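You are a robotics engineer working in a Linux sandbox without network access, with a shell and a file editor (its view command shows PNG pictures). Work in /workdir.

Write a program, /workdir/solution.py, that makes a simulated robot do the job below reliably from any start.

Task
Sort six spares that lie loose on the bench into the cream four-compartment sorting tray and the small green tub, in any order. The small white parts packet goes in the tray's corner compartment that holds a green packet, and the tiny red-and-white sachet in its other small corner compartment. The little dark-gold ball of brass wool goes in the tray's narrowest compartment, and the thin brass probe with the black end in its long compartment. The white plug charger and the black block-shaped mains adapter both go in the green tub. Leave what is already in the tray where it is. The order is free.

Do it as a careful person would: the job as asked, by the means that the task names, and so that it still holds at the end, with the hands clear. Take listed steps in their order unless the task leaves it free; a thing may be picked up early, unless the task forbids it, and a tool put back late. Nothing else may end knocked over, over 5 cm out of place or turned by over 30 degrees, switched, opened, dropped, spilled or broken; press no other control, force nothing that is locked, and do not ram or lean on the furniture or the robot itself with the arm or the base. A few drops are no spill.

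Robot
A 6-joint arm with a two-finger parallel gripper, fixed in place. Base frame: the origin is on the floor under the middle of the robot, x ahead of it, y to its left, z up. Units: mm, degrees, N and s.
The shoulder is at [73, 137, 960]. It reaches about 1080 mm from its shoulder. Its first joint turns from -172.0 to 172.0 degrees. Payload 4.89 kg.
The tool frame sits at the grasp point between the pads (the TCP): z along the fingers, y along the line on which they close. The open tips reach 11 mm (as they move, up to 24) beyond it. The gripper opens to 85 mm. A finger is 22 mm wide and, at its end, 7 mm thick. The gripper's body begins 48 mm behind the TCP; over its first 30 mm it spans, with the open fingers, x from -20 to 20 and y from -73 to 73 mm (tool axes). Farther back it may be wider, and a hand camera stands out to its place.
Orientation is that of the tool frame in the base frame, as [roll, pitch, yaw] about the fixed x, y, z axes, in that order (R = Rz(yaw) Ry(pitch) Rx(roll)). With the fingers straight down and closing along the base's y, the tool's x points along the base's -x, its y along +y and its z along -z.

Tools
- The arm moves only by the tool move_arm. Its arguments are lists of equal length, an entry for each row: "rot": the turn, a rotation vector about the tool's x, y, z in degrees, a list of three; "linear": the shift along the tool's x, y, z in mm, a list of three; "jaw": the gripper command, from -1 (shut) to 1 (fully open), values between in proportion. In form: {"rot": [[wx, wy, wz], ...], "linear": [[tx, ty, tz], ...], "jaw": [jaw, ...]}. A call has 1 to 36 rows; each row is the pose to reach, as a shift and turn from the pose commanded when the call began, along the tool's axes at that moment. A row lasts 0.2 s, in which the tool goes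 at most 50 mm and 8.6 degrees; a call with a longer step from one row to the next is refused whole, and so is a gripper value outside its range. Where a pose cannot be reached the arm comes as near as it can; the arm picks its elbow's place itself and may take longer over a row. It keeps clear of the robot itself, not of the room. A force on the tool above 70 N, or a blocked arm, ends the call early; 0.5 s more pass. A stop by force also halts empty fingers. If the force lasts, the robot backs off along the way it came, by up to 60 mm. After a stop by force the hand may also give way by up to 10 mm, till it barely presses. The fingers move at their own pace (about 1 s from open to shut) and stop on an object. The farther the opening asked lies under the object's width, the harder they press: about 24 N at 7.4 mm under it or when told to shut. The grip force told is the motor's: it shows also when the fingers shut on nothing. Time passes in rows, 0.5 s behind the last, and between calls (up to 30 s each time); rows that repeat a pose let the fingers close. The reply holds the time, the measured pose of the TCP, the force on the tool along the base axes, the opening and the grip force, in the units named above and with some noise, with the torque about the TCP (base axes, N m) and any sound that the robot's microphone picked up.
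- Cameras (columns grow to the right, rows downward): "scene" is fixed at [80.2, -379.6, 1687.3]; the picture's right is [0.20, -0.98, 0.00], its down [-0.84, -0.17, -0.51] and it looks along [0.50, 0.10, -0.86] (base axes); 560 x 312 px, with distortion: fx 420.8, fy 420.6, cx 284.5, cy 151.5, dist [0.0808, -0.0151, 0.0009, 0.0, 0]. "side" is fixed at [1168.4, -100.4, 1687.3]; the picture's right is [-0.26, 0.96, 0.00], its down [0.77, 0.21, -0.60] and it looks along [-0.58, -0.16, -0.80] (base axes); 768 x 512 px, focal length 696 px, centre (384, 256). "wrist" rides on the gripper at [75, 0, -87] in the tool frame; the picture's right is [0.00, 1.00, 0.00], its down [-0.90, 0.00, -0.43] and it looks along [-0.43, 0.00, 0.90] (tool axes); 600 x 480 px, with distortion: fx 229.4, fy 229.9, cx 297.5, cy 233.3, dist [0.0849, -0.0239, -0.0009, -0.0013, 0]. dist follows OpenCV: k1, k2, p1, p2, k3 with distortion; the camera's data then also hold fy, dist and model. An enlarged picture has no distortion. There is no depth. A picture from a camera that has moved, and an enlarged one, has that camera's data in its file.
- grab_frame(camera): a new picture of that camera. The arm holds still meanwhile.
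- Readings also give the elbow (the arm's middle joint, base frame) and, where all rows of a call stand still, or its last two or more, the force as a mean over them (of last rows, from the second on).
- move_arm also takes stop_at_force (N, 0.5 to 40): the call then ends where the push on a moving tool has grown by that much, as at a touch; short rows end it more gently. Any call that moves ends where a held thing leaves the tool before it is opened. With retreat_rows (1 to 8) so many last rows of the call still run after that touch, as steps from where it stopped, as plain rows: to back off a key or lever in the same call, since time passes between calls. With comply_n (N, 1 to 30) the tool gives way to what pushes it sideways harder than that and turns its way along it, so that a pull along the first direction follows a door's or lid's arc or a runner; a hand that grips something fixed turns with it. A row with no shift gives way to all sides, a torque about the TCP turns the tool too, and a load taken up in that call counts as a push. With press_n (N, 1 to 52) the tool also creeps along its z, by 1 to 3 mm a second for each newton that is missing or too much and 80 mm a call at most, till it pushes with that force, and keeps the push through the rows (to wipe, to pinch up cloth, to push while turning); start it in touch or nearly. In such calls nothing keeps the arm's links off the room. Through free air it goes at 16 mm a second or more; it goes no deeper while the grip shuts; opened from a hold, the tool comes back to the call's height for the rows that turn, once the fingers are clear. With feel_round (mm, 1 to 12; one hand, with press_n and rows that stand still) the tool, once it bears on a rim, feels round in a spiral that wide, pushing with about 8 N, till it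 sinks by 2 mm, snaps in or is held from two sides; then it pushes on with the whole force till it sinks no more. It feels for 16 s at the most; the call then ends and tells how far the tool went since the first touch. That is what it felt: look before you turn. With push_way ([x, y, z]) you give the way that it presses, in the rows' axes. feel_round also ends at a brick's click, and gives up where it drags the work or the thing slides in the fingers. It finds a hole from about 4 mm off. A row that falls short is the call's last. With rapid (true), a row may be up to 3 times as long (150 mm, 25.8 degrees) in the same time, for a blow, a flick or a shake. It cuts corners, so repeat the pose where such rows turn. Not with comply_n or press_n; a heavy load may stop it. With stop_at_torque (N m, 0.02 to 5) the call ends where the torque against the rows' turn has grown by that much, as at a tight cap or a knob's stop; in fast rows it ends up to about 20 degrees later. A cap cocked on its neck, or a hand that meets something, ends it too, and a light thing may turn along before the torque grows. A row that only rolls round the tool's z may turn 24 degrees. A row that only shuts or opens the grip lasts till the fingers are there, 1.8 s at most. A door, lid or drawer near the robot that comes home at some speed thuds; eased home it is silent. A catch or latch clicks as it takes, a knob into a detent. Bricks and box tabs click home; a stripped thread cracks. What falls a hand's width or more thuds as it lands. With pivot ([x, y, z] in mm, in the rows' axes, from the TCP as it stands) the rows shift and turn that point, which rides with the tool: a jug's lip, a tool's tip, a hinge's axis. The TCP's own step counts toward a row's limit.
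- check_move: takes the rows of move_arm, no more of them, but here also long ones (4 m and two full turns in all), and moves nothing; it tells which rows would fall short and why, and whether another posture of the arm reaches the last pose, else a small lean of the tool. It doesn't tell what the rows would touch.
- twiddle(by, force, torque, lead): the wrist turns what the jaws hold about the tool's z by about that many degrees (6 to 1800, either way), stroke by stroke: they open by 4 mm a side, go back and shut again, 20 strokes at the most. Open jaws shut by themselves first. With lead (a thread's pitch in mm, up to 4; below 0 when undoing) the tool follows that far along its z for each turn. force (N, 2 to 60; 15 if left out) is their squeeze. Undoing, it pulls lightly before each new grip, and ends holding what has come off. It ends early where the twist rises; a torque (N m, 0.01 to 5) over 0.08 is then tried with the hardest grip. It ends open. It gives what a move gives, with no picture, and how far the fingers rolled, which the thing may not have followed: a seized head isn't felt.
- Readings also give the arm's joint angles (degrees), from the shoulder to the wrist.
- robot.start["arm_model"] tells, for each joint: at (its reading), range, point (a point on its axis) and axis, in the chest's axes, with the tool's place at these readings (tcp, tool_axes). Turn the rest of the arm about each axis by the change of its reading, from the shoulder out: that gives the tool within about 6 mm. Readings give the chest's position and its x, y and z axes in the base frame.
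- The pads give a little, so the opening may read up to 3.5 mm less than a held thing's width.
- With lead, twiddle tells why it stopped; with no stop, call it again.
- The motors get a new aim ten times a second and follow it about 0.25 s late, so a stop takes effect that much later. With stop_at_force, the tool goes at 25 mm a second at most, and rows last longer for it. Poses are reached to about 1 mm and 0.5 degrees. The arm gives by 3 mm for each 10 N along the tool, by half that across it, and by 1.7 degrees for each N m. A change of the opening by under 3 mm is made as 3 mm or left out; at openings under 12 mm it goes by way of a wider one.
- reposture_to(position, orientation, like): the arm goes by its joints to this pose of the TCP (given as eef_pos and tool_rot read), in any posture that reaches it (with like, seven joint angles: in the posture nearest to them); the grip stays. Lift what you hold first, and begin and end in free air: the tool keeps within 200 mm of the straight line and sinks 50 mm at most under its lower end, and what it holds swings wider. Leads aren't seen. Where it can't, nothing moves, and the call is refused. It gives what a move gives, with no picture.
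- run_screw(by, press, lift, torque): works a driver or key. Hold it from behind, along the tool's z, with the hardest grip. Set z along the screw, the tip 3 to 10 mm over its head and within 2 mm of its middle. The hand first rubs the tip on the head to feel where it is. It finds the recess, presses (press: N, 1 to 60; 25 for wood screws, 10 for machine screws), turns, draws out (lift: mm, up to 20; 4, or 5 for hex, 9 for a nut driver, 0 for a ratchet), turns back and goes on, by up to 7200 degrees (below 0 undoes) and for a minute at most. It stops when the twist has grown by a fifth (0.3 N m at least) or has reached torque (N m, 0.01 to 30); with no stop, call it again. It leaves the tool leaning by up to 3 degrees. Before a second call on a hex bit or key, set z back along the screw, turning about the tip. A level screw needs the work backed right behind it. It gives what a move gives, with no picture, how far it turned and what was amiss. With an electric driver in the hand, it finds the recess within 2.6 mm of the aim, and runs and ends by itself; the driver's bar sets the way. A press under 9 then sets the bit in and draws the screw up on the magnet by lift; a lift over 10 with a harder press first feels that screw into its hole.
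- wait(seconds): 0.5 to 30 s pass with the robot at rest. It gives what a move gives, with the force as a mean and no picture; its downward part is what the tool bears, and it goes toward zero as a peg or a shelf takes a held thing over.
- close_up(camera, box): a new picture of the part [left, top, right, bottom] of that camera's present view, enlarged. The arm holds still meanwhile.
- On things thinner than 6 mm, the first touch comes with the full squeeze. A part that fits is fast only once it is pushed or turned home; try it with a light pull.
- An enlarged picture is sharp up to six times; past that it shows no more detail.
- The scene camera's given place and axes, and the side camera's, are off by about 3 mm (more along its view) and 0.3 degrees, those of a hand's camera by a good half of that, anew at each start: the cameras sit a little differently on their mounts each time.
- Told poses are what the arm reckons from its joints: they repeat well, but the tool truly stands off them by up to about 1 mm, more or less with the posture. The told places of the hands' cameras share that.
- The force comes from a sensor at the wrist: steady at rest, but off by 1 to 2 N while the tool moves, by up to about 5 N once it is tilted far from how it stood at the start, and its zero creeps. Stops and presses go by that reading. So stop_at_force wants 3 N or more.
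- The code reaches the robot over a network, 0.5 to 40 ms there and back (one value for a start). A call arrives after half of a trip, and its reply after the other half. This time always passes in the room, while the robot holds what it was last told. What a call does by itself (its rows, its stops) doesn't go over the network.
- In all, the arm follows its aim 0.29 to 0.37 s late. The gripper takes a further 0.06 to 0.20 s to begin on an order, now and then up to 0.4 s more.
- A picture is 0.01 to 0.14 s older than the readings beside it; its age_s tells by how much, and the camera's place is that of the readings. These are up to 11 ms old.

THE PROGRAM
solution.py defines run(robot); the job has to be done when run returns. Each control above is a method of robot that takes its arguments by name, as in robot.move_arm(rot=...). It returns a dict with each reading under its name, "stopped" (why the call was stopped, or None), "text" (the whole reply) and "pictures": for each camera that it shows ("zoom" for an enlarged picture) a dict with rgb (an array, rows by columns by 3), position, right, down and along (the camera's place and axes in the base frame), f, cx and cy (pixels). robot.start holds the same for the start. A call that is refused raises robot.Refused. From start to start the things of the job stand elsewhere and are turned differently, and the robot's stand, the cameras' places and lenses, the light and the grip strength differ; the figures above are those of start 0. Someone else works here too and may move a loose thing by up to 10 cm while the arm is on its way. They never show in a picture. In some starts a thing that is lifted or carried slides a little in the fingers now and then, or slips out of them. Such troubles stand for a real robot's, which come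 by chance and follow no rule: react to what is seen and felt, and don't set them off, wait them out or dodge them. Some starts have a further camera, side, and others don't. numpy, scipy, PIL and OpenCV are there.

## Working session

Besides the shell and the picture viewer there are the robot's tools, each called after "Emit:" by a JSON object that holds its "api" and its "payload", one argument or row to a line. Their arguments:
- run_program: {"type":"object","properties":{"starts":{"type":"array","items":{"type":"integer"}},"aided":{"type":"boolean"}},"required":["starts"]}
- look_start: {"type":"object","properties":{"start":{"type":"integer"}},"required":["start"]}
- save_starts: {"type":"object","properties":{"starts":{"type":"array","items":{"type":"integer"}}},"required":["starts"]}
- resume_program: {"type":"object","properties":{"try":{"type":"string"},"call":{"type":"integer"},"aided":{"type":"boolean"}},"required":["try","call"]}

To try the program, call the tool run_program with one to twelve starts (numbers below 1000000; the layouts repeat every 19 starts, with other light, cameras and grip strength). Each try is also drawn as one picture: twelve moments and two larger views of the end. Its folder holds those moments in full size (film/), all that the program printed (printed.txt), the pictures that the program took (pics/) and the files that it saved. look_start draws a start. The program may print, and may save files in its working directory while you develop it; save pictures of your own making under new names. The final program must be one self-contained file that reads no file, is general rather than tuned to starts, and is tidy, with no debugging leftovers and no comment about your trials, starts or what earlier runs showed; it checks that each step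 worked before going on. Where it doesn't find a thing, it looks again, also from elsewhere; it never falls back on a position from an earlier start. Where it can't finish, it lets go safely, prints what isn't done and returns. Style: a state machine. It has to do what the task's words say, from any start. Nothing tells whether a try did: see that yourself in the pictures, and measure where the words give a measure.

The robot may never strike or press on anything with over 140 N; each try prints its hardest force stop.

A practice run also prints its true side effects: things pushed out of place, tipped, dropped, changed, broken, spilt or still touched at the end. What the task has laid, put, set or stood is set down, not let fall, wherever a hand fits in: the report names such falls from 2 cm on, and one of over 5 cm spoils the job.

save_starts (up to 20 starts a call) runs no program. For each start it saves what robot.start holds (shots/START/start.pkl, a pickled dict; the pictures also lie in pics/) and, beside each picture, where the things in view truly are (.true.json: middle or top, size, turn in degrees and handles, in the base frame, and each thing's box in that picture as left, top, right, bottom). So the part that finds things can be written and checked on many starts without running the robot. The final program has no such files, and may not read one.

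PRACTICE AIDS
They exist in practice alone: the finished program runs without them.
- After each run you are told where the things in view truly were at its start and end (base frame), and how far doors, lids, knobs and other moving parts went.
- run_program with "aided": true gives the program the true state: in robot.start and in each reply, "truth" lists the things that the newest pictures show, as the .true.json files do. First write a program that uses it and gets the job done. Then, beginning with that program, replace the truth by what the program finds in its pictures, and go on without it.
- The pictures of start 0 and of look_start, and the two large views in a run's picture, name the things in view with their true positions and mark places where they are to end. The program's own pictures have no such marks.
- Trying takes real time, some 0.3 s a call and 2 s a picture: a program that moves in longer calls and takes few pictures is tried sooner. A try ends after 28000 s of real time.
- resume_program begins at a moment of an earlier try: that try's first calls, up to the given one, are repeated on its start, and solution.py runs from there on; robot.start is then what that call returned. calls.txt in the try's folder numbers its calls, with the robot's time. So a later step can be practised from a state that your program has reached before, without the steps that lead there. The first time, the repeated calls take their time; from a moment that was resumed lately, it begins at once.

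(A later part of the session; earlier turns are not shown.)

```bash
    def refit(self, view, container, radius=130):
        """The tray or the tub as this view shows it, at or near its known place, or None."""
        found = [fit(view, container, whole=False)]
        if found[0].score < 0.75:
            found = find(view, container.name, container.xy, radius)
        if not found:
            return None
        return replace(found[0], yaw=container.yaw + wrap(found[0].yaw - container.yaw, 180))

    def view_of(self, container):
        """Looks into the tray or the tub; gives the view and where the container now is (or None)."""
        for attempt in range(3):
            heading = wrist_heading(container.yaw + 90, container.xy, 180)
            if container.name == "tray":
                view = self.look_at(container.xy, 200, heading, 35 + 20 * attempt, TRAY_BOX)
            else:
                view = self.look_at(container.xy, 115, heading, 20 + 15 * attempt, CLOSE_BOX)
            found = self.refit(view, container)
            if found is not None and np.linalg.norm(found.xy - container.xy) < 20:
                return view, found
            if found is None:
                self.sightings[container.name] = []
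                self.wide_look(container.xy - 70 * unit(bearing(container.xy) + 60 * (attempt - 1)), [container.name])
                found = next(iter(self.sightings[container.name]), container)
            container = replace(found, yaw=container.yaw + wrap(found.yaw - container.yaw, 180))
        return view, None

    def inspect(self, name):
        """Measures the container of this spare anew and gives the view into it."""
        container = self.tub if name in TUB_SPARES else self.tray
        view, found = self.view_of(container)
        setattr(self, container.name, found or container)
        return view

    def find_inside(self, view, name, container):
        """The best sighting of a spare in a container, where it may also lie on something, or None."""
        best = None
        for base in (FLOOR, FLOOR + 9, FLOOR + 20):
            for thing in find(view, name, container.xy, np.hypot(*container.size[:2]) / 2, base, least=0.5):
                if self.container_of(thing) is container and (best is None or thing.score > best.score + 0.1):
                    best = thing
            if best is not None and best.score > 0.8:
                break
        return best

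    # -------- what is known

    def container_of(self, thing):
        for container in (self.tray, self.tub):
            if box_distance(container.to_own(thing.xy), np.array(container.size[:2]) / 2) < 0:
                return container
        return None

    def in_place(self, thing):
        """Whether a spare lies wholly within the walls that it belongs in."""
        ends = thing.to_base(np.array([[-0.4, 0], [0, 0], [0.4, 0]]) * thing.size[0])
        if thing.name in TUB_SPARES:
            return box_distance(self.tub.to_own(ends), TUB_INSIDE).max() < 0
        return room_in(self.compartment[thing.name], self.tray.to_own(ends)).min() > 0

    def obstacles(self, but):
        things = [self.tray, self.tub] + [self.sorted.get(name) or next(iter(self.sightings[name]), None)
                                          for name in SPARES if name != but]
        return np.vstack([raised_edges(thing) for thing in things if thing is not None])

    def adapter_side(self):
        """The direction along the tub toward the adapter's end, which is the far one unless it lies otherwise."""
        way = unit(self.tub.yaw)
        adapter = self.sorted.get("adapter")
        toward = self.tub.xy if adapter is None else adapter.xy - self.tub.xy + 3 * unit(bearing(self.tub.xy))
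        return way if way @ toward > 0 else -way

    def room_for_charger(self):
        """How far from the tub's middle, toward the adapter's end, the adapter begins."""
        adapter, way = self.sorted.get("adapter"), self.adapter_side()
        if adapter is None:
            return TUB_INSIDE[0]
        half = np.abs(axes(adapter.yaw) @ way) @ (np.array(adapter.size[:2]) / 2)
        return (adapter.xy - self.tub.xy) @ way - half

    # -------- states: getting to know the bench

    def survey(self):
        if self.arm.position[2] < BENCH + 310:
            self.arm.to_height(BENCH + 310)
        while not (self.sightings["tray"] and self.sightings["tub"]):
            if self.searches["tray"] == 3:
                return State.FINISH
            self.sweep(list(KINDS), shift=(0, 8, -8)[self.searches["tray"]])
            self.searches["tray"] += 1
        self.tray, self.tub = self.sightings["tray"][0], self.sightings["tub"][0]
        return State.CALIBRATE

    def calibrate(self):
        """Finds the camera's mounting error from how the tub seems to move as the hand goes round it."""
        _, tub = self.view_of(self.tub)
        if tub is None:
            self.sightings["tub"] = []
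            return State.SURVEY
        for _ in range(2):
            equations, places = [], []
            for turn, ahead in ((-80, 10), (0, 60), (0, 0), (80, 10)):
                view = self.look_at(tub.xy, 125, bearing(tub.xy) + turn, ahead, CLOSE_BOX)
                found = self.refit(view, tub)
                if found is not None:
                    tub = found
                    slant = (tub.xy - view.position[:2]) / (view.position[2] - BENCH - tub.size[2])
                    equations.append(np.c_[np.eye(2), -np.c_[np.eye(2), slant] @ self.arm.axes])
                    places.append(tub.xy)
            if len(places) == 4:
                matrix, seen = np.vstack(equations), np.concatenate(places)
                answer = np.linalg.lstsq(matrix, seen, rcond=None)[0]
                if np.abs(matrix @ answer - seen).max() < 1.5 and np.abs(answer[2:]).max() < 9:
                    self.camera_shift = self.camera_shift + answer[2:]
                    tub = replace(tub, xy=answer[:2])
                    break
        self.tub = tub
        return State.MAP_TRAY

    def map_tray(self):
        view, tray = self.view_of(self.tray)
        if tray is not None:
            self.tray = facing_dividers(view, tray)
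            self.taken, self.compartment = tray_contents(view, self.tray)
        if self.compartment is None:
            self.sightings["tray"] = []
            return State.SURVEY
        return State.CHOOSE

    # -------- states: one spare

    def choose(self):
        """Takes the spare that lies freest. The adapter goes into the tub before the charger."""
        left = [name for name in SPARES if name not in self.sorted and self.tries[name] < MOST_TRIES
                and (self.sightings[name] or self.searches[name] < MOST_SEARCHES)]
        if not left:
            return State.FINAL_CHECK
        unseen = [name for name in left if not self.sightings[name] and self.searches[name] < 3]
        if "adapter" in left and "charger" in left:
            left.remove("charger")
        seen = [name for name in left if self.sightings[name]]
        if unseen or not seen:
            self.name = (unseen or left)[0]
            return State.SEARCH
        self.name = min(seen, key=lambda name: int(plan_grasp(self.sightings[name][0], self.obstacles(name)).cost)
                        + self.tries[name] // 2)
        return State.LOOK

    def search(self):
        """Looks for a spare about its last place, in the containers, and then all over the bench."""
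        name, round_ = self.name, self.searches[self.name]
        self.searches[name] += 1
        if name in self.last_place:
            place = self.last_place[name]
            for side in (90, -90):
                stand = place - 50 * unit(bearing(place)) + 50 * unit(bearing(place) + side + 50 * round_)
                self.wide_look(stand, [name], height=220)
                if self.sightings[name] and self.sightings[name][0].score > 0.8:
                    return State.CHOOSE
        for spare in sorted(("adapter", "probe"), key=lambda spare: (spare in TUB_SPARES) != (name in TUB_SPARES)):
            view = self.inspect(spare)
            thing = self.find_inside(view, name, self.tub if spare in TUB_SPARES else self.tray)
            if thing is not None:
                self.sightings[name] = [thing]
                return State.CHOOSE
        self.sweep([name], shift=(4, -4, 0)[round_ % 3])
        return State.CHOOSE

    def look(self):
        """Measures the chosen spare from close by, in the hand's shade where the bench does not glare."""
        name = self.name
        guess = self.sightings[name][0]
        self.last_place.setdefault(name, guess.xy)
        for turn, ahead in ((0, 35), (0, 55), (70, 35), (-70, 20)):
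            heading = bearing(guess.xy) if name == "ball" else wrist_heading(guess.yaw, guess.xy, 180)
            view = self.look_at(guess.xy, 92, heading + turn, ahead, CLOSE_BOX)
            container = self.container_of(guess)
            found = [self.find_inside(view, name, container)] if container else find(view, name, guess.xy, 110, least=0.7)
            if not found or found[0] is None:
                continue
            thing, moved = found[0], np.linalg.norm(found[0].xy - guess.xy)
            guess = thing
            if moved > 25:
                continue
            self.sightings[name], self.last_place[name] = [thing], thing.xy
            if self.in_place(thing):
                return State.CHECK
            self.note_neighbours(view, thing)
            return State.GRASP
        self.sightings[name] = self.sightings[name][1:]
        return State.CHOOSE

    def note_neighbours(self, view, thing):
        for name in SPARES:
            if name != thing.name and name not in self.sorted:
                found = find(view, name, thing.xy, 100, least=0.85)
                if found and self.container_of(found[0]) is None:
                    self.sightings[name] = found[:1]

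    def grasp(self):
        arm, name = self.arm, self.name
        thing = self.sightings[name][0]
        self.tries[name] += 1
        grasp = plan_grasp(thing, self.obstacles(name))
        xy = thing.xy + grasp.along * unit(grasp.heading)
        heading = wrist_heading(grasp.heading, xy, 180)
        low = thing.base + GRIP_HEIGHT[name] + tip_reach(grasp.width)
        lean = self.lean_for(at_height(xy, BENCH + 75))
        xy = xy - np.radians(lean) * 20
        arm.move(at_height(xy, BENCH + 75), heading, lean, grasp.opening)
        arm.settle(at_height(xy, BENCH + 75), heading, lean)
        thin = GRIP_HEIGHT[name] < 2
        touched = arm.lower(at_height(xy, low + 5), heading, lean, step=3.5)
        if not touched:
            touched = arm.lower(at_height(xy, low - 3 * thin), heading, lean, step=1.2)
        tips = arm.position[2] - tip_reach(grasp.opening)
        if touched and tips > thing.base + 0.5 * thing.size[2]:
            print(f"a finger came down on something beside the {name}")
            arm.to_height(BENCH + 90)
            return State.CHOOSE
        if touched:
            arm.to_height(arm.position[2] + tip_reach(grasp.width) - tip_reach(grasp.opening) + 0.5)
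        arm.grip(0)
        if not grasp.width - 5 < arm.gap < grasp.width + 3:
            print(f"the fingers shut to {arm.gap:.1f} mm, not on the {name}")
            arm.grip(max(grasp.opening, arm.gap + 6))
            arm.to_height(BENCH + 90)
            return State.CHOOSE
        middle = arm.axes.T @ (at_height(thing.xy, thing.base + thing.size[2] / 2) - arm.position)
        turn = 0.0 if name == "ball" else wrap(thing.yaw - heading)
        self.hold = Hold(thing, grasp, middle * [1, 0, 1], turn)
        arm.held_width = grasp.width
        self.sightings[name] = []
        return State.CARRY

    def lean_for(self, position):
        """The least outward lean with which the hand reaches a place."""
        for tipped in range(0, 21, 3):
            lean = tipped * unit(bearing(position))
            if np.hypot(*position[:2]) < 800 or self.arm.reaches(position, lean):
                break
        return lean

    def plan_goal(self):
        """Where the held spare is to lie: its middle's xy, the tool's heading and lean, and the floor."""
        hold, name, lean = self.hold, self.name, UPRIGHT
        if hold.grasp.crosswise:
            xy = open_ground(self.wide_views, hold.thing.xy, self.obstacles(name))
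            return (hold.thing.xy if xy is None else xy), self.arm.posture()[0], lean, BENCH
        if name == "adapter":
            way = self.adapter_side()
            xy = self.tub.xy + 9 * way
            heading = wrist_heading(bearing(way) + 90, xy, 180)
        elif name == "charger":
            # The tub is too short for both to lie flat, so the prongs go up on to the adapter.
            way, free = self.adapter_side(), self.room_for_charger()
            xy = self.tub.xy + way * min((free - TUB_INSIDE[0]) / 2, -9)
            heading = wrist_heading(bearing(way) - hold.turn, xy)
            lean = way * np.interp(free, (-10, 3, 25, 30), (55, CHARGER_TILT, CHARGER_TILT, 0))
        else:
            spot, yaw = free_spot(self.compartment[name], self.taken, hold.thing, hold.grasp)
            xy = self.tray.to_base(spot)
            heading = wrist_heading(self.tray.yaw + yaw, xy, 180)
            lean = self.lean_for(at_height(xy, BENCH + 70))
        return xy, heading, lean, FLOOR

    def tool_position(self, xy, bottom, heading, lean):
        """Where the TCP is when the held thing's middle is over xy and its lowest point at this height."""
        turn, (length, width, height) = attitude(heading, lean), self.hold.thing.size
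        core = np.array([length, width, height]) / 2 - min(KINDS[self.name].bevel, height / 2)
        if self.hold.grasp.crosswise:
            core = core[[1, 0, 2]]
        drop = np.abs(turn[2]) @ core + min(KINDS[self.name].bevel, height / 2)
        return at_height(xy, bottom + drop) - turn @ self.hold.middle

    def carry(self):
        """Carries the spare low over the bench to the container, and makes sure of where that stands."""
        arm, name = self.arm, self.name
        xy, heading, lean, floor = self.plan_goal()
        start = self.hold.thing.xy
        gate = xy
        if floor == FLOOR and name not in TUB_SPARES:
            along = np.clip(self.tray.to_own(xy)[0], -75, 65)
            gate = self.tray.to_base([along, self.tray.size[1] / 2 + 45])
            if self.container_of(self.hold.thing) is self.tray:
                gate = start
        route = np.linspace(start, gate, 30)
        over_tub = box_distance(self.tub.to_own(route), np.array(self.tub.size[:2]) / 2).min() < 60
        bottom = BENCH + (49 if over_tub else 38)
        arm.to_height(arm.position[2] + bottom - self.hold.thing.base, step=20)
        if gate is not xy:
            arm.move(self.tool_position(gate, bottom, heading, UPRIGHT), heading, UPRIGHT, step=30)
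            bottom = BENCH + 38
        level = UPRIGHT if name == "charger" else lean
        arm.move(self.tool_position(xy, bottom, heading, level), heading, level, step=30)
        if floor == FLOOR:
            container = self.tub if name in TUB_SPARES else self.tray
            seen = fit(self.snap(), container, whole=False)
            if seen.score < 0.6 or np.linalg.norm(seen.xy - container.xy) > 5:
                self.inspect(name)
                now = self.tub if name in TUB_SPARES else self.tray
                if name == "charger" and "adapter" in self.sorted:
                    adapter = self.sorted["adapter"]
                    self.sorted["adapter"] = replace(adapter, xy=now.to_base(container.to_own(adapter.xy)),
                                                     yaw=adapter.yaw + now.yaw - container.yaw)
                xy, heading, lean, floor = self.plan_goal()
                arm.move(self.tool_position(xy, BENCH + 49, heading, lean), heading, lean, step=30)
        self.goal = xy, heading, lean, floor
        return State.SET_DOWN

    def set_down(self):
        """Lowers the spare till it rests, lets it go and draws the hand back."""
        arm = self.arm
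        xy, heading, lean, floor = self.goal
        above = self.tool_position(xy, floor + (42 if self.name in TUB_SPARES else 32), heading, lean)
        rest = self.tool_position(xy, floor, heading, lean)
        arm.move(above, heading, lean)
        arm.settle(above, heading, lean)
        if not arm.lower(rest + [0, 0, 8], heading, lean, step=3.0):
            arm.lower(rest - [0, 0, 4], heading, lean, step=1.0)
        if arm.position[2] > rest[2] + 16 and self.tries[self.name] < MOST_TRIES:
            print(f"the {self.name} met something on its way down")
            self.tries[self.name] += 1
            arm.move(above)
            if floor == FLOOR:
                self.inspect(self.name)
            self.goal = self.plan_goal()
            return State.SET_DOWN
        self.let_go()
        if floor == BENCH:
            self.sightings[self.name] = [replace(self.released, xy=xy, base=BENCH)]
            return State.LOOK
        return State.CHECK

    def let_go(self):
        arm = self.arm
        self.last_place[self.name] = arm.position[:2]
        arm.grip(max(self.hold.grasp.width + RELEASE_PLAY, 14))
        self.released, self.hold = self.hold.thing, None
        arm.move(arm.position - 45 * arm.axes[:, 2], step=8)

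    def check(self):
        """Looks whether the spare lies in its place."""
        name = self.name
        for _ in range(2):
            view = self.inspect(name)
            thing = self.find_inside(view, name, self.tub if name in TUB_SPARES else self.tray)
            if thing is not None:
                break
        if thing is None or not self.in_place(thing):
            print(f"the {name} is not seen in its place")
            self.tries[name] += thing is None
            self.sightings[name] = [] if thing is None else [thing]
            return State.CHOOSE
        self.sorted[name], self.sightings[name] = thing, []
        if name == "adapter" and "charger" not in self.sorted and self.tries[name] < MOST_TRIES:
            far_end = self.room_for_charger() + 2 * np.abs(axes(thing.yaw) @ self.adapter_side()) @ footprint(thing)
            if far_end < TUB_INSIDE[0] - 4:
                return State.MAKE_ROOM
        return State.CHOOSE

    def make_room(self):
        """Slides the adapter to the tub's end with the shut fingers."""
        arm, adapter, way = self.arm, self.sorted["adapter"], self.adapter_side()
        self.tries["adapter"] += 1
        face = self.room_for_charger()
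        depth = 2 * np.abs(axes(adapter.yaw) @ way) @ footprint(adapter)
        across = np.clip((adapter.xy - self.tub.xy) @ unit(bearing(way) + 90), -12, 12) * unit(bearing(way) + 90)
        begin = self.tub.xy + across + way * max(face - FINGER_BACK - 5, FINGER_BACK + 2 - TUB_INSIDE[0])
        end = self.tub.xy + across + way * (TUB_INSIDE[0] - depth - FINGER_BACK)
        heading, low = wrist_heading(bearing(way) + 90, begin, 180), FLOOR + 4 + tip_reach(0)
        arm.travel(at_height(begin, BENCH + 75), heading, opening=0)
        arm.grip(0)
        if not arm.lower(at_height(begin, low), heading, UPRIGHT, step=3.5):
            arm.move(at_height(end, low), heading, UPRIGHT, step=1.5, guarded=True)
            arm.move(arm.position - np.append(4 * way, 0))
        arm.to_height(BENCH + 90, step=15)
        del self.sorted["adapter"]
        return State.CHECK

    # -------- states: trouble and the end

    def recover(self):
        """After a slip or a stopped move: lays down what is still held, and rises to look again."""
        arm = self.arm
        if self.hold is not None:
            arm.held_width = None
            if arm.gap > self.hold.grasp.width - 5:
                self.lay_down()
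            else:
                self.last_place[self.name], self.hold = arm.position[:2], None
            self.searches[self.name] = 0
        arm.to_height(max(arm.position[2] + 10, BENCH + 100), step=15)
        return State.CHOOSE if self.compartment else State.SURVEY

    def lay_down(self):
        """Puts the held spare back where it was taken from."""
        arm, thing = self.arm, self.hold.thing
        heading = wrist_heading(thing.yaw - self.hold.turn, thing.xy)
        arm.travel(self.tool_position(thing.xy, BENCH + 60, heading, UPRIGHT), heading)
        arm.lower(self.tool_position(thing.xy, BENCH - 3, heading, UPRIGHT), heading, UPRIGHT, step=1.5)
        self.let_go()

    def final_check(self):
        """Looks once more whether all that was sorted still lies in its place."""
        missing = []
        for names in (TUB_SPARES, tuple(self.compartment)):
            view = self.inspect(names[0])
            for name in (name for name in names if name in self.sorted):
                thing = self.find_inside(view, name, self.tub if name in TUB_SPARES else self.tray)
                if thing is None or not self.in_place(thing):
                    missing.append(name)
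        for name in missing:
            self.sightings[name] = [self.sorted.pop(name)]
            self.tries[name] += 1
        return State.CHOOSE if missing else State.FINISH

    def finish(self):
        try:
            if self.hold is not None:
                self.arm.held_width = None
                self.lay_down()
            if self.arm.position[2] < BENCH + 150:
                self.arm.to_height(BENCH + 150)
        except (Blocked, self.robot.Refused) as trouble:
            print(f"could not draw back: {trouble}")
        left = [name for name in SPARES if name not in self.sorted]
        print(f"not done: {', '.join(left)}" if left else "all six spares are sorted")


def run(robot):
    Job(robot).run()
E
cat > p6_debug.py <<'E'


# ---- development wrapper
import pickle, time, traceback
_TN={'charger':'plug charger','adapter':'mains adapter','probe':'brass probe','ball':'brass wool ball','sachet':'paste sachet','packet':'narrow parts packet'}
class _Spy:
    def __init__(s,r): s.r=r; s.start=r.start; s.Refused=r.Refused; s.T={t['name']:t for t in r.start.get('truth',[])}; s.lines=[]; s.pics=[]; s.job=None; s.state=''; s.n=0
    def __getattr__(s,name):
        def call(**k):
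            r=getattr(s.r,name)(**k); s.n+=1
            s.T.update({t['name']:t for t in r.get('truth',[])})
            j=s.job
            if name=='move_arm':
                t=s.T.get(_TN.get(j.name),{}); rel=''
                if t and j.hold is not None:
                    R=Rotation.from_euler('xyz',r['tool_rot'],degrees=True).as_matrix(); rel=' inhand %s tilt %s'%((R.T@(np.array(t['centre'])-r['eef_pos'])).round(0),t['tilt'])
                s.lines.append('  %d t%.0f mv%d%s %s g%.1f F%s%s %s'%(s.n,r['clock'],len(k['jaw']),'G' if 'stop_at_force' in k else '',r['eef_pos'],r['finger_gap'],r['ft_force'],rel,(r['stopped'] or '')[:110]+' '+str({a:b for a,b in r.items() if 'sound' in a or 'hear' in a} or '')))
            elif name=='check_move': s.lines.append('  %d check %s'%(s.n,r['text'][:70]))
            else:
                p=dict(list(r['pictures'].values())[0]); p['rgb']=cv2.imencode('.png',p['rgb'])[1]
                s.pics.append(dict(n=s.n,state=s.state,name=j.name,pic=p,truth=dict(s.T),pose=(j.arm.position,j.arm.axes),shift=j.arm.axes@j.camera_shift,hold=j.hold is not None,white=j.white))
                s.lines.append('  %d pic %d'%(s.n,len(s.pics)-1))
            return r
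        return call
def _f(t): return None if t is None else '%s(%.1f,%.1f,y%.0f,h%d,b%d,s%.2f)'%(t.name,*t.xy,t.yaw,t.size[2],t.base,t.score)
def run(robot):
    global print
    spy=_Spy(robot); job=Job(spy); spy.job=job; real=print
    def say(*a): spy.lines.append('!! '+' '.join(map(str,a)))
    print=say
    def hook(name):
        f=getattr(job,name)
        def g():
            spy.state=name; t0=time.process_time(); spy.lines.append('%s %s'%(name.upper(),job.name))
            r=f(); x=''
            if name=='survey': x=' '.join(' '.join(map(_f,v)) or n+':none' for n,v in job.sightings.items())
            if name=='calibrate': x='%s %s'%(job.camera_shift.round(1),_f(job.tub))
            if name=='map_tray': x='%s %s'%(_f(job.tray),job.compartment)
            if name in('look','search'): t=spy.T.get(_TN[job.name],{}); x='%s true %s %s'%([_f(t) for t in job.sightings[job.name]],t.get('centre'),t.get('yaw'))
            if name=='grasp' and job.hold: g_=job.hold.grasp; x='along %.0f open %.0f cross %s cost %.1f mid %s'%(g_.along,g_.opening,g_.crosswise,g_.cost,job.hold.middle.round(1))
            if name=='carry': x=str([np.round(v,1) for v in job.goal])
            if name=='check': t=spy.T.get(_TN[job.name],{}); x='%s true %s %s t%s; %s %s'%(_f(job.sorted.get(job.name)),t.get('centre'),t.get('yaw'),t.get('tilt'),_f(job.tub),_f(job.tray))
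            if x: spy.lines.append('=> %s [cpu %.1f]'%(x,time.process_time()-t0))
            return r
        setattr(job,name,g)
    for st in State:
        if hasattr(job,st.name.lower()): hook(st.name.lower())
    try: job.run()
    except Exception: say(traceback.format_exc())
    print=real
    open('trace.txt','w').write('\n'.join(spy.lines)+'\n'); pickle.dump(spy.pics,open('pics.pkl','wb'))
    print('; '.join(l[3:] for l in spy.lines if l.startswith('!!'))[-700:])
E
cat > build.sh <<'E'
#!/bin/bash
cd /workdir/dev; cat p1_head.py p2_see.py p3_plan.py p4_arm.py p5_job.py > ../solution.py
[ "$1" = debug ] && cat p6_debug.py >> ../solution.py
python3 -m py_compile ../solution.py && rm -rf ../__pycache__
E
chmod +x build.sh; ./build.sh debug; cat > t_tray.py <<'E'
from t_see import *
exec(open('p3_plan.py').read())
from mont import mont
L=logs(); ims=[]
for s,l in L.items():
    T=l[-1]['truth']; w=white_balance(l[0]['pic']); v=View(l[5]['pic'],w,0,False); c,y=true(T,'tray')
    tray=facing_dividers(v,fit(v,Thing('tray',c,y+180*(s%2),KINDS['tray'].sizes[0]),False)); taken,comp=tray_contents(v,tray)
    im=v.colours(tray,TRAY_PLAN,4)[...,::-1].astype(np.uint8).copy(); im[taken]=im[taken]//2+[120,0,120]; im=cv2.resize(im,None,fx=3,fy=3); t0=time.time()
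    for n,sz,wd in (('packet',(60,36,17),36),('sachet',(40,16,5),16),('ball',(24,24,21),21),('probe',(62,8,8),8)):
        th=Thing(n,np.zeros(2),0,sz); p,yw=free_spot(comp[n],taken,th,Grasp(0,0,wd,wd+16,False,0))
        for half in (footprint(th),np.array([11,wd/2+15])):
            q=(np.array([[1,1],[1,-1],[-1,-1],[-1,1]])*half)@axes(yw)+p; cv2.polylines(im,[((q+[123,105])*2+1).astype(np.int32)],True,(0,0,255))
    print(s,tray.yaw,comp['packet'],time.time()-t0); ims.append(im)
mont(ims,3,'/tmp/a.png')
E
python3 t_tray.py
```

```text
20 36.18594979152319 first corner 0.9104547500610352
22 35.90702510423841 first corner 0.8865656852722168
23 395.72107531271524 first corner 0.877617597579956
26 36.09297489576159 first corner 0.9191389083862305
27 395.81405020847683 first corner 0.9325706958770752
33 396.0 first corner 0.8279392719268799
```

View /tmp/a.png

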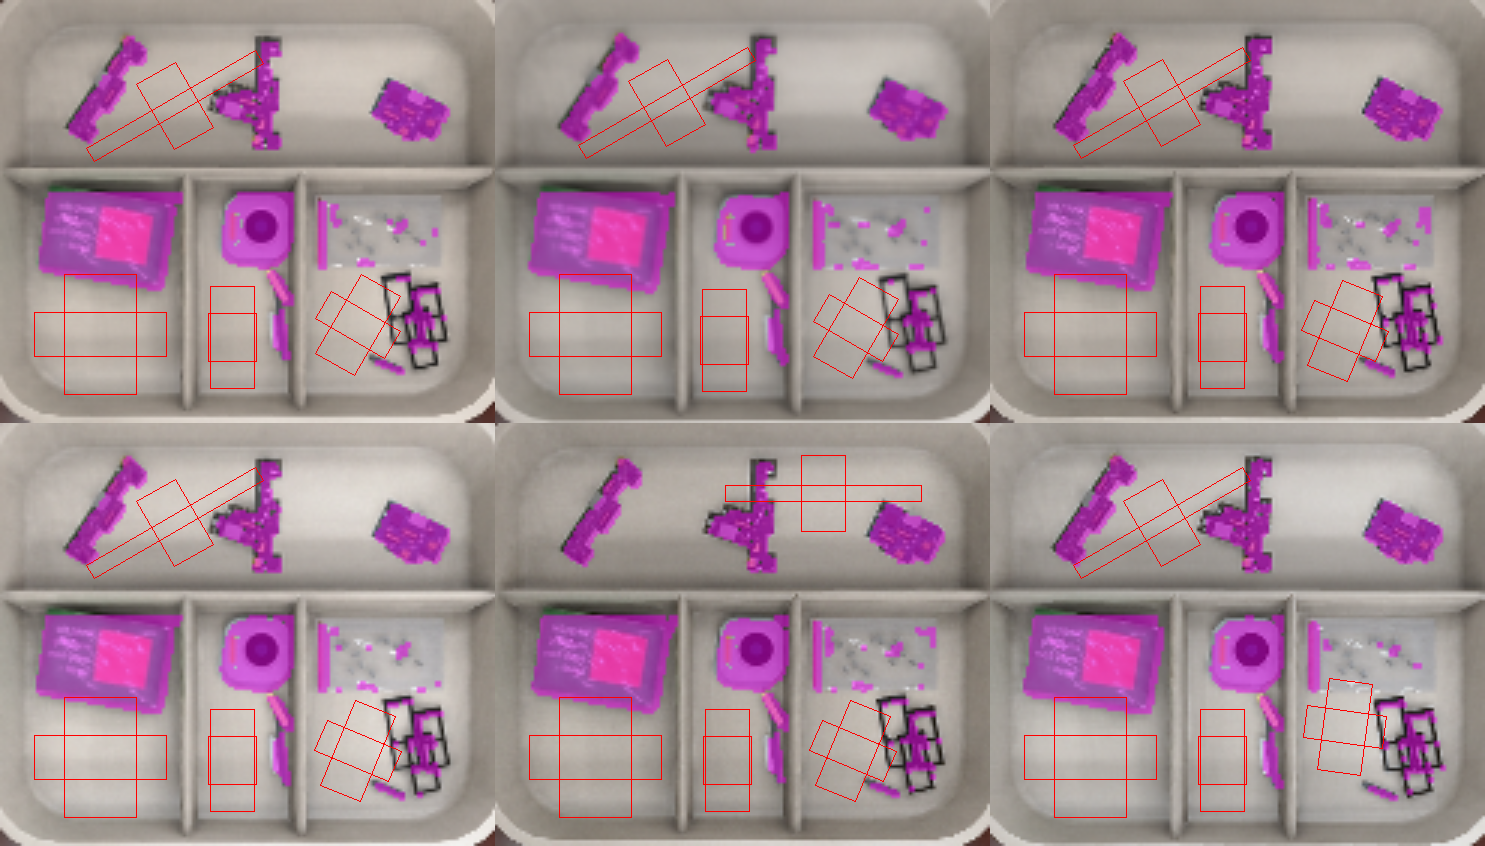

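```bash
cd /workdir/dev; wc -l p*.py; cat p1_head.py p2_see.py
```

```text
   66 p1_head.py
  306 p2_see.py
  169 p3_plan.py
  127 p4_arm.py
  547 p5_job.py
   52 p6_debug.py
 1267 total
"""Sorts six loose spares into the four-compartment tray and the green tub.

Everything is found with the hand camera, by fitting the known outline of each
thing to a colour cue. A state machine (class Job) takes the spares one by one:
look, grasp, carry, set down, check. Units: mm, degrees, N; base frame.
"""
from dataclasses import dataclass, replace
from enum import Enum, auto
from itertools import islice, product

import cv2
import numpy as np
from scipy.spatial.transform import Rotation

BENCH = 750.0           # height of the bench top
FLOOR = BENCH + 2.0     # height of the floors of the tray and the tub


# ---------------------------------------------------------------- geometry

def unit(angle):
    """The level unit vector at this angle from the x axis."""
    return np.stack([np.cos(np.radians(angle)), np.sin(np.radians(angle))], -1)


def axes(angle):
    """Rows: the x and y axes of a level frame that is turned by this angle."""
    return np.array([unit(angle), unit(angle + 90)])


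def bearing(vector):
    return float(np.degrees(np.arctan2(vector[1], vector[0])))


def wrap(angle, period=360.0):
    return (angle + period / 2) % period - period / 2


def at_height(xy, z):
    xy = np.asarray(xy, float)
    return np.concatenate([xy, np.broadcast_to(z, xy.shape[:-1])[..., None]], -1)


def grid(xs, ys):
    return np.stack(np.meshgrid(xs, ys), -1).astype(float)


def box_distance(points, half, radius=0.0):
    """Signed distance from a centred, rounded rectangle; negative inside."""
    over = np.abs(points) - half + radius
    return np.linalg.norm(np.maximum(over, 0), axis=-1) + np.minimum(over.max(-1), 0) - radius


def rounded_outline(length, width, radius, count=12):
    """Points on a rounded rectangle and their normals, each as [side, point, xy]."""
    points, normals = [], []
    for side in range(4):
        out, along = (length / 2, width / 2) if side % 2 == 0 else (width / 2, length / 2)
        arc = unit(np.r_[-33.0, -15.0, np.zeros(count), 15.0, 33.0])
        spread = np.r_[-1, -1, np.linspace(-0.9, 0.9, count), 1, 1] * (along - radius)
        core = np.c_[np.full(count + 4, out - radius), spread]
        points.append((core + radius * arc) @ axes(90 * side))
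        normals.append(arc @ axes(90 * side))
    return np.array(points), np.array(normals)


# ---------------------------------------------------------------- things

def hues(rgb):
    """How much redder than green, and greener than blue, as log ratios."""
    logs = np.log(rgb + 4.0)
    return logs[..., 0] - logs[..., 1], logs[..., 1] - logs[..., 2]


def whiteness(rgb):
    return np.clip(np.log(rgb[..., 2] + 4.0) - 2.5 * np.abs(hues(rgb)[0] + 0.02), 3.0, None)


def blackness(rgb):
    return np.clip(-0.5 * np.log(rgb[..., 1] + 4.0) - 2 * np.abs(hues(rgb)[0]), -3.0, -1.9)


def redness(rgb):
    red, green, blue = np.moveaxis(rgb, -1, 0)
    return np.clip((red - green - 2 * np.maximum(green - blue, 0)) / 100, 0.2, None)


def goldness(rgb):
    warm, yellow = hues(rgb)
    return np.clip(yellow - 0.7 * np.abs(warm - 0.25), -0.05, 0.8)


def oliveness(rgb):
    return np.minimum(goldness(rgb), 0.3)


def greenness(rgb):
    return np.clip(-hues(rgb)[0], -0.3, 0.6)


@dataclass(frozen=True)
class Kind:
    """What a thing looks like."""
    sizes: tuple        # length, width and height for each way it can lie
    corner: float       # radius of the outline's corners
    bevel: float        # its widest part lies this far inside its top and bottom
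    cue: object         # colour measure that is high on the thing
    contrast: float     # step in the cue that counts as a clear edge
    colour: object      # tells from the two hues and the green level whether a spot has its colour
    share: float        # least share of its top that has this colour
    taper: float = 0.0  # how much its foot is set in from its rim
    fuzz: float = 0.0   # how ragged its outline is


KINDS = {
    "tray": Kind(((246.5, 210.5, 25),), 35, 0, whiteness, 0.3,
                 lambda a, b, g: (abs(a - 0.05) < 0.11) & (abs(b - 0.06) < 0.12) & (g > 95), 0.5, taper=12),
    "tub": Kind(((107, 77, 40),), 12, 0, greenness, 0.25,
                lambda a, b, g: a < -0.15, 0.1, taper=6),
    "adapter": Kind(((50, 35, 26), (50, 26, 35), (35, 26, 50)), 8, 7, blackness, 0.2,
                    lambda a, b, g: (abs(a + 0.02) < 0.12) & (abs(b) < 0.12) & (g < 125), 0.75),
    "charger": Kind(((43, 36, 24), (43, 24, 36)), 6, 5, whiteness, 0.25,
                    lambda a, b, g: (abs(a) < 0.08) & (abs(b) < 0.08) & (b - a < 0.08) & (g > 120), 0.8),
    "packet": Kind(((60, 36, 17),), 1, 8.5, whiteness, 0.15,
                   lambda a, b, g: (abs(a + 0.04) < 0.1) & (abs(b - 0.06) < 0.12) & (g > 110), 0.75),
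    # The sachet is found by its red half, and the probe by its brass barrel.
    "sachet": Kind(((40, 8, 5),), 0.5, 2.5, redness, 0.2,
                   lambda a, b, g: (a > 0.35) & (b < 0.15), 0.5),
    "probe": Kind(((62, 8, 8),), 0.5, 4, goldness, 0.15,
                  lambda a, b, g: (abs(a - 0.3) < 0.22) & (b > a + 0.05) & (b > 0.3), 0.6),
    "ball": Kind(((24, 24, 21),), 12, 10.5, oliveness, 0.08,
                 lambda a, b, g: (a > 0) & (b > a - 0.1) & (b > 0.06) & (g < 160), 0.85, fuzz=2.0),
}
SPARES = ("adapter", "charger", "packet", "sachet", "probe", "ball")
PRONG_LENGTH, PRONG_OFFSET = 19.0, 9.5
PROBE_ENDS = 18.0       # how far the probe's tip and end may stand out of its barrel


@dataclass(frozen=True)
class Thing:
    """Where a thing lies. The charger's yaw points along its prongs."""
    name: str
    xy: np.ndarray
    yaw: float
    size: tuple
    base: float = BENCH
    score: float = 0.0

    def to_base(self, points):
        return np.asarray(points, float) @ axes(self.yaw) + self.xy

    def to_own(self, points):
        return (np.asarray(points, float) - self.xy) @ axes(self.yaw).T


# ---------------------------------------------------------------- seeing

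class View:
    """A white-balanced picture of the hand camera that knows where the hand hides it."""

    def __init__(self, picture, white, shift, holding):
        self.camera = picture
        self.position = np.asarray(picture["position"], float) + shift
        self.axes = np.array([picture["right"], picture["down"], picture["along"]], float)
        self.rgb = np.minimum(picture["rgb"] / white, 255 / white.max()).astype(np.float32)
        self.holding = holding
        self.cues = {}

    def grain(self, xy):
        """Millimetres per pixel on the bench at this place."""
        return np.linalg.norm(at_height(xy, BENCH) - self.position) / self.camera["f"]

    def cue(self, kind):
        if (kind.cue, kind.fuzz) not in self.cues:
            blur = max(0.7, kind.fuzz / self.grain(self.position[:2]))
            self.cues[kind.cue, kind.fuzz] = kind.cue(cv2.GaussianBlur(self.rgb, (0, 0), blur))
        return self.cues[kind.cue, kind.fuzz]

    def sample(self, image, points):
        """The image's values at these points of the room, and which of them are in sight."""
        camera = self.camera
        x, y, depth = np.moveaxis((points - self.position) @ self.axes.T, -1, 0)
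        x, y = x / np.maximum(depth, 1), y / np.maximum(depth, 1)
        seen = y < 0.075 + 0.5 * np.maximum(np.abs(x) - 0.55, 0)
        if self.holding:
            seen &= (np.abs(x) > 0.25) | (y < -0.25)
        if camera.get("dist") is not None:
            k1, k2, p1, p2, k3 = camera["dist"]
            r2 = np.minimum(x * x + y * y, 3.0)
            gain = 1 + r2 * (k1 + r2 * (k2 + r2 * k3))
            x, y = (x * gain + 2 * p1 * x * y + p2 * (r2 + 2 * x * x),
                    y * gain + 2 * p2 * x * y + p1 * (r2 + 2 * y * y))
        column = camera["f"] * x + camera["cx"] - 0.5
        row = camera.get("fy", camera["f"]) * y + camera["cy"] - 0.5
        seen &= (column > 0) & (row > 0) & (column < image.shape[1] - 1) & (row < image.shape[0] - 1)
        maps = [m.reshape(-1, m.shape[-1]).astype(np.float32) for m in (column, row)]
        values = cv2.remap(image, *maps, cv2.INTER_LINEAR, borderMode=cv2.BORDER_REPLICATE)
        return values.reshape(seen.shape + image.shape[2:]), seen

    def colours(self, thing, points, height):
        """The colours at these points of a thing's own frame."""
        return self.sample(self.rgb, at_height(thing.to_base(points), thing.base + height))[0]


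def silhouette(view, thing):
    """A thing's outline as this view has it: own xy, normals and heights."""
    kind = KINDS[thing.name]
    length, width, height = thing.size
    top, normals = rounded_outline(length, width, min(kind.corner, width / 2))
    foot = top - kind.taper * normals
    levels = thing.base + height - kind.bevel, thing.base + kind.bevel
    eye = thing.to_own(view.position[:2])
    slants = [np.arctan(((ring - eye) * normals).sum(-1) / (view.position[2] - level))
              for ring, level in zip((top, foot), levels)]
    upper, slant = slants[0] >= slants[1], np.maximum(*slants)
    points = np.where(upper[..., None], top, foot) - kind.bevel * (1 - np.cos(slant))[..., None] * normals
    return points, normals, np.where(upper, *levels) + kind.bevel * np.sin(slant)


def edge_steps(view, kind, outline, poses, span):
    """The cue's fall across an outline, in clear edges, for each pose (x, y, yaw, growth)."""
    points, normals, heights = outline
    x, y, yaw, growth = poses.T[..., None, None]
    spots = np.stack([points @ [1, 1j] + (growth + offset) * (normals @ [1, 1j])
                      for offset in (-min(span, kind.sizes[0][1] / 2), span)])
    spots = spots * np.exp(1j * np.radians(yaw)) + x + 1j * y
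    values, seen = view.sample(view.cue(kind), at_height(np.stack([spots.real, spots.imag], -1), heights))
    seen = seen.all(0)
    return (values[0] - values[1]) / kind.contrast * seen, seen


def fit(view, thing, whole=True):
    """Moves a thing's outline on to its edges in the view and scores how well it lies on them.

    With whole, every side has to show; else only the part that is in sight counts.
    """
    kind, length, grain = KINDS[thing.name], thing.size[0], view.grain(thing.xy)
    outline = silhouette(view, thing)
    finest = max(0.8, 1.2 * grain, 1.5 * kind.fuzz)
    slack = 0.6 + 0.6 * grain + 0.008 * length + kind.fuzz / 2
    trials = np.stack(np.meshgrid(*[[0.0, -1.0, 1.0]] * 4), -1).reshape(-1, 4)
    pose = np.array([*thing.xy, thing.yaw, 0.0])
    for step in (6, 3, 3, 1.5, 1.5, 0.8, 0.4, 0.2)[length < 100:]:
        poses = pose + trials * [step, step, np.degrees(2 * step / length), step / 2]
        poses[:, 3] = np.clip(poses[:, 3], -slack, slack)
        steps, seen = edge_steps(view, kind, outline, poses, max(finest, 1.3 * step))
        pose = poses[np.argmax(np.arcsinh(steps).sum((1, 2)) / (seen.sum((1, 2)) + 4))]
    (near,), (seen,) = edge_steps(view, kind, outline, pose[None], finest + 0.8)
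    (far,), _ = edge_steps(view, kind, outline, pose[None], 2.2 * (finest + 0.8))
    sharpness = np.clip(near / np.maximum(0.7 * far, 0.1), 0, 1)
    sides = (np.tanh(np.maximum(near, 0)) * sharpness ** 2).sum(1)
    if whole:
        score = (sides.mean() + sides.min()) / 2 / seen.shape[1]
    else:
        score = sides.sum() / max(seen.sum(), 0.25 * seen.size)
    return replace(thing, xy=pose[:2], yaw=float(pose[2]), score=float(score))


def likely_places(view, name, centre, radius, base):
    """Yields the places within a radius where the cue stands out in the thing's shape, best first."""
    kind = KINDS[name]
    length, width, height = kind.sizes[0]
    cell = float(np.clip(width / 10, 1.3, 4.0))
    border = max(4.0, width / 8)
    ticks = np.arange(-radius - length, radius + length, cell)
    offsets = grid(ticks, ticks)
    plan, seen = view.sample(view.cue(kind), at_height(centre + offsets, base + 0.7 * height))
    wanted = seen & (np.linalg.norm(offsets, axis=-1) < radius)
    if not wanted.any():
        return
    plan[~seen] = np.percentile(plan[seen], 20)
    half = int((np.hypot(length, width) / 2 + border) / cell) + 1
    rows, columns = np.nonzero(wanted)
    crop = np.s_[max(rows.min() - half, 0):rows.max() + half, max(columns.min() - half, 0):columns.max() + half]
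    plan, wanted, offsets = plan[crop], wanted[crop], offsets[crop]
    stencil = grid(*[np.arange(-half, half + 1) * cell] * 2)
    yaws = np.arange(0, 180, 7.5 if max(length / width, length / 40) > 4 else 15 if length > width else 180)
    answers = []
    for yaw in yaws:
        distance = box_distance(stencil @ axes(yaw).T, np.array([length, width]) / 2, kind.corner)
        inside, around = (distance < 0) & (distance > -2 * border - 12), (distance >= 0) & (distance < border)
        answers.append(cv2.filter2D(plan, -1, inside / inside.sum() - around / around.sum()))
    answer = np.where(wanted, np.max(answers, 0), -np.inf)
    for _ in range(25):
        peak = np.unravel_index(np.argmax(answer), answer.shape)
        if answer[peak] < 0.2 * kind.contrast:
            return
        yaw = float(yaws[np.argmax([each[peak] for each in answers])])
        yield Thing(name, centre + offsets[peak], yaw, kind.sizes[0], base)
        answer[np.linalg.norm(offsets - offsets[peak], axis=-1) < 0.4 * length] = -np.inf


def colour_share(view, thing):
    """The share of a thing's top that has its colour, over the share that it needs."""
    kind = KINDS[thing.name]
    length, width, height = thing.size
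    patch = grid(np.linspace(-0.38, 0.38, 15) * length, np.linspace(-0.32, 0.32, 9) * width)
    rgb = view.colours(thing, patch, height - kind.bevel / 2)
    return kind.colour(*hues(rgb), rgb[..., 1]).mean() / kind.share


def bench_share(view, points):
    """For each row of points, the share that shows the bare, dark red bench top."""
    rgb, seen = view.sample(view.rgb, at_height(points, BENCH))
    warm, yellow = hues(rgb)
    return (seen & (warm > 0.1) & (warm < 1.0) & (yellow < 0.5 * warm + 0.02)).mean(-1)


def line_strength(view, thing, patch, height):
    """How much a thin line that runs along the rows of this patch stands out."""
    profile = np.median(np.log(view.colours(thing, patch, height) + 4), 1)
    return np.abs(profile - np.linspace(profile[0], profile[-1], len(profile))).mean()


def with_white_half(view, stripe):
    """The whole sachet, if a white stripe lies beside this red one."""
    for side in (-1, 1):
        rgb = view.colours(stripe, grid(np.linspace(-16, 16, 9), side * np.linspace(6.5, 9.5, 3)), 3)
        beyond = view.colours(stripe, grid(np.linspace(-16, 16, 9), -side * np.linspace(6.5, 9.5, 3)), 3)
        white = np.median(whiteness(rgb))
        if white > 4.6 and white > np.median(whiteness(beyond)):
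            return replace(stripe, xy=stripe.to_base([0, 4 * side]), size=(40, 16, 5))
    return None


def facing_prongs(view, body):
    """The charger with its yaw along the prongs: at their end two thin lines stand out."""
    _, width, height = body.size
    prongs = [(s * PRONG_OFFSET, height / 2) if width > height else (0, height / 2 + s * PRONG_OFFSET)
              for s in (-1, 1)]
    stretch, across = body.size[0] / 2 + np.linspace(6, 15, 8), np.linspace(-5, 5, 21)
    ahead, behind = (min(line_strength(view, body, grid(end * stretch, offset + across), level)
                         for offset, level in prongs) for end in (1, -1))
    return body if ahead >= behind else replace(body, yaw=body.yaw + 180)


def find(view, name, centre, radius, base=BENCH, least=0.6):
    """Every sighting of a thing within a radius of a place, the best first."""
    kind = KINDS[name]
    places = likely_places(view, name, np.asarray(centre, float), radius, base)
    sightings = []
    for guess in islice((place for place in places if colour_share(view, place) > 0.6), 5):
        thing = fit(view, guess)
        if 0.2 < thing.score < 0.85:
            others = [fit(view, replace(guess, size=size)) for size in kind.sizes[1:]]
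            thing = max([thing] + others, key=lambda each: each.score + 0.15 * (each is thing))
        if thing.score < least or colour_share(view, thing) < 1:
            continue
        if name == "sachet":
            thing = with_white_half(view, thing)
        elif name == "charger":
            thing = facing_prongs(view, thing)
        if thing is not None:
            sightings.append(thing)
    return distinct(sightings)


def distinct(sightings):
    """The sightings, best first, without the repeats of one place."""
    ranked = sorted(sightings, key=lambda each: -each.score)
    return [thing for k, thing in enumerate(ranked)
            if all(np.linalg.norm(thing.xy - better.xy) > 0.6 * thing.size[0] for better in ranked[:k])]


def white_balance(picture):
    """The camera's colour cast, from the gripper's nearly neutral body at the picture's foot."""
    rows, columns = picture["rgb"].shape[:2]
    body = picture["rgb"][int(0.88 * rows):int(0.98 * rows), int(0.4 * columns):int(0.6 * columns)]
    tint = body.reshape(-1, 3).mean(0) / [1.045, 1.0, 0.97]
    return tint / tint[1]
```

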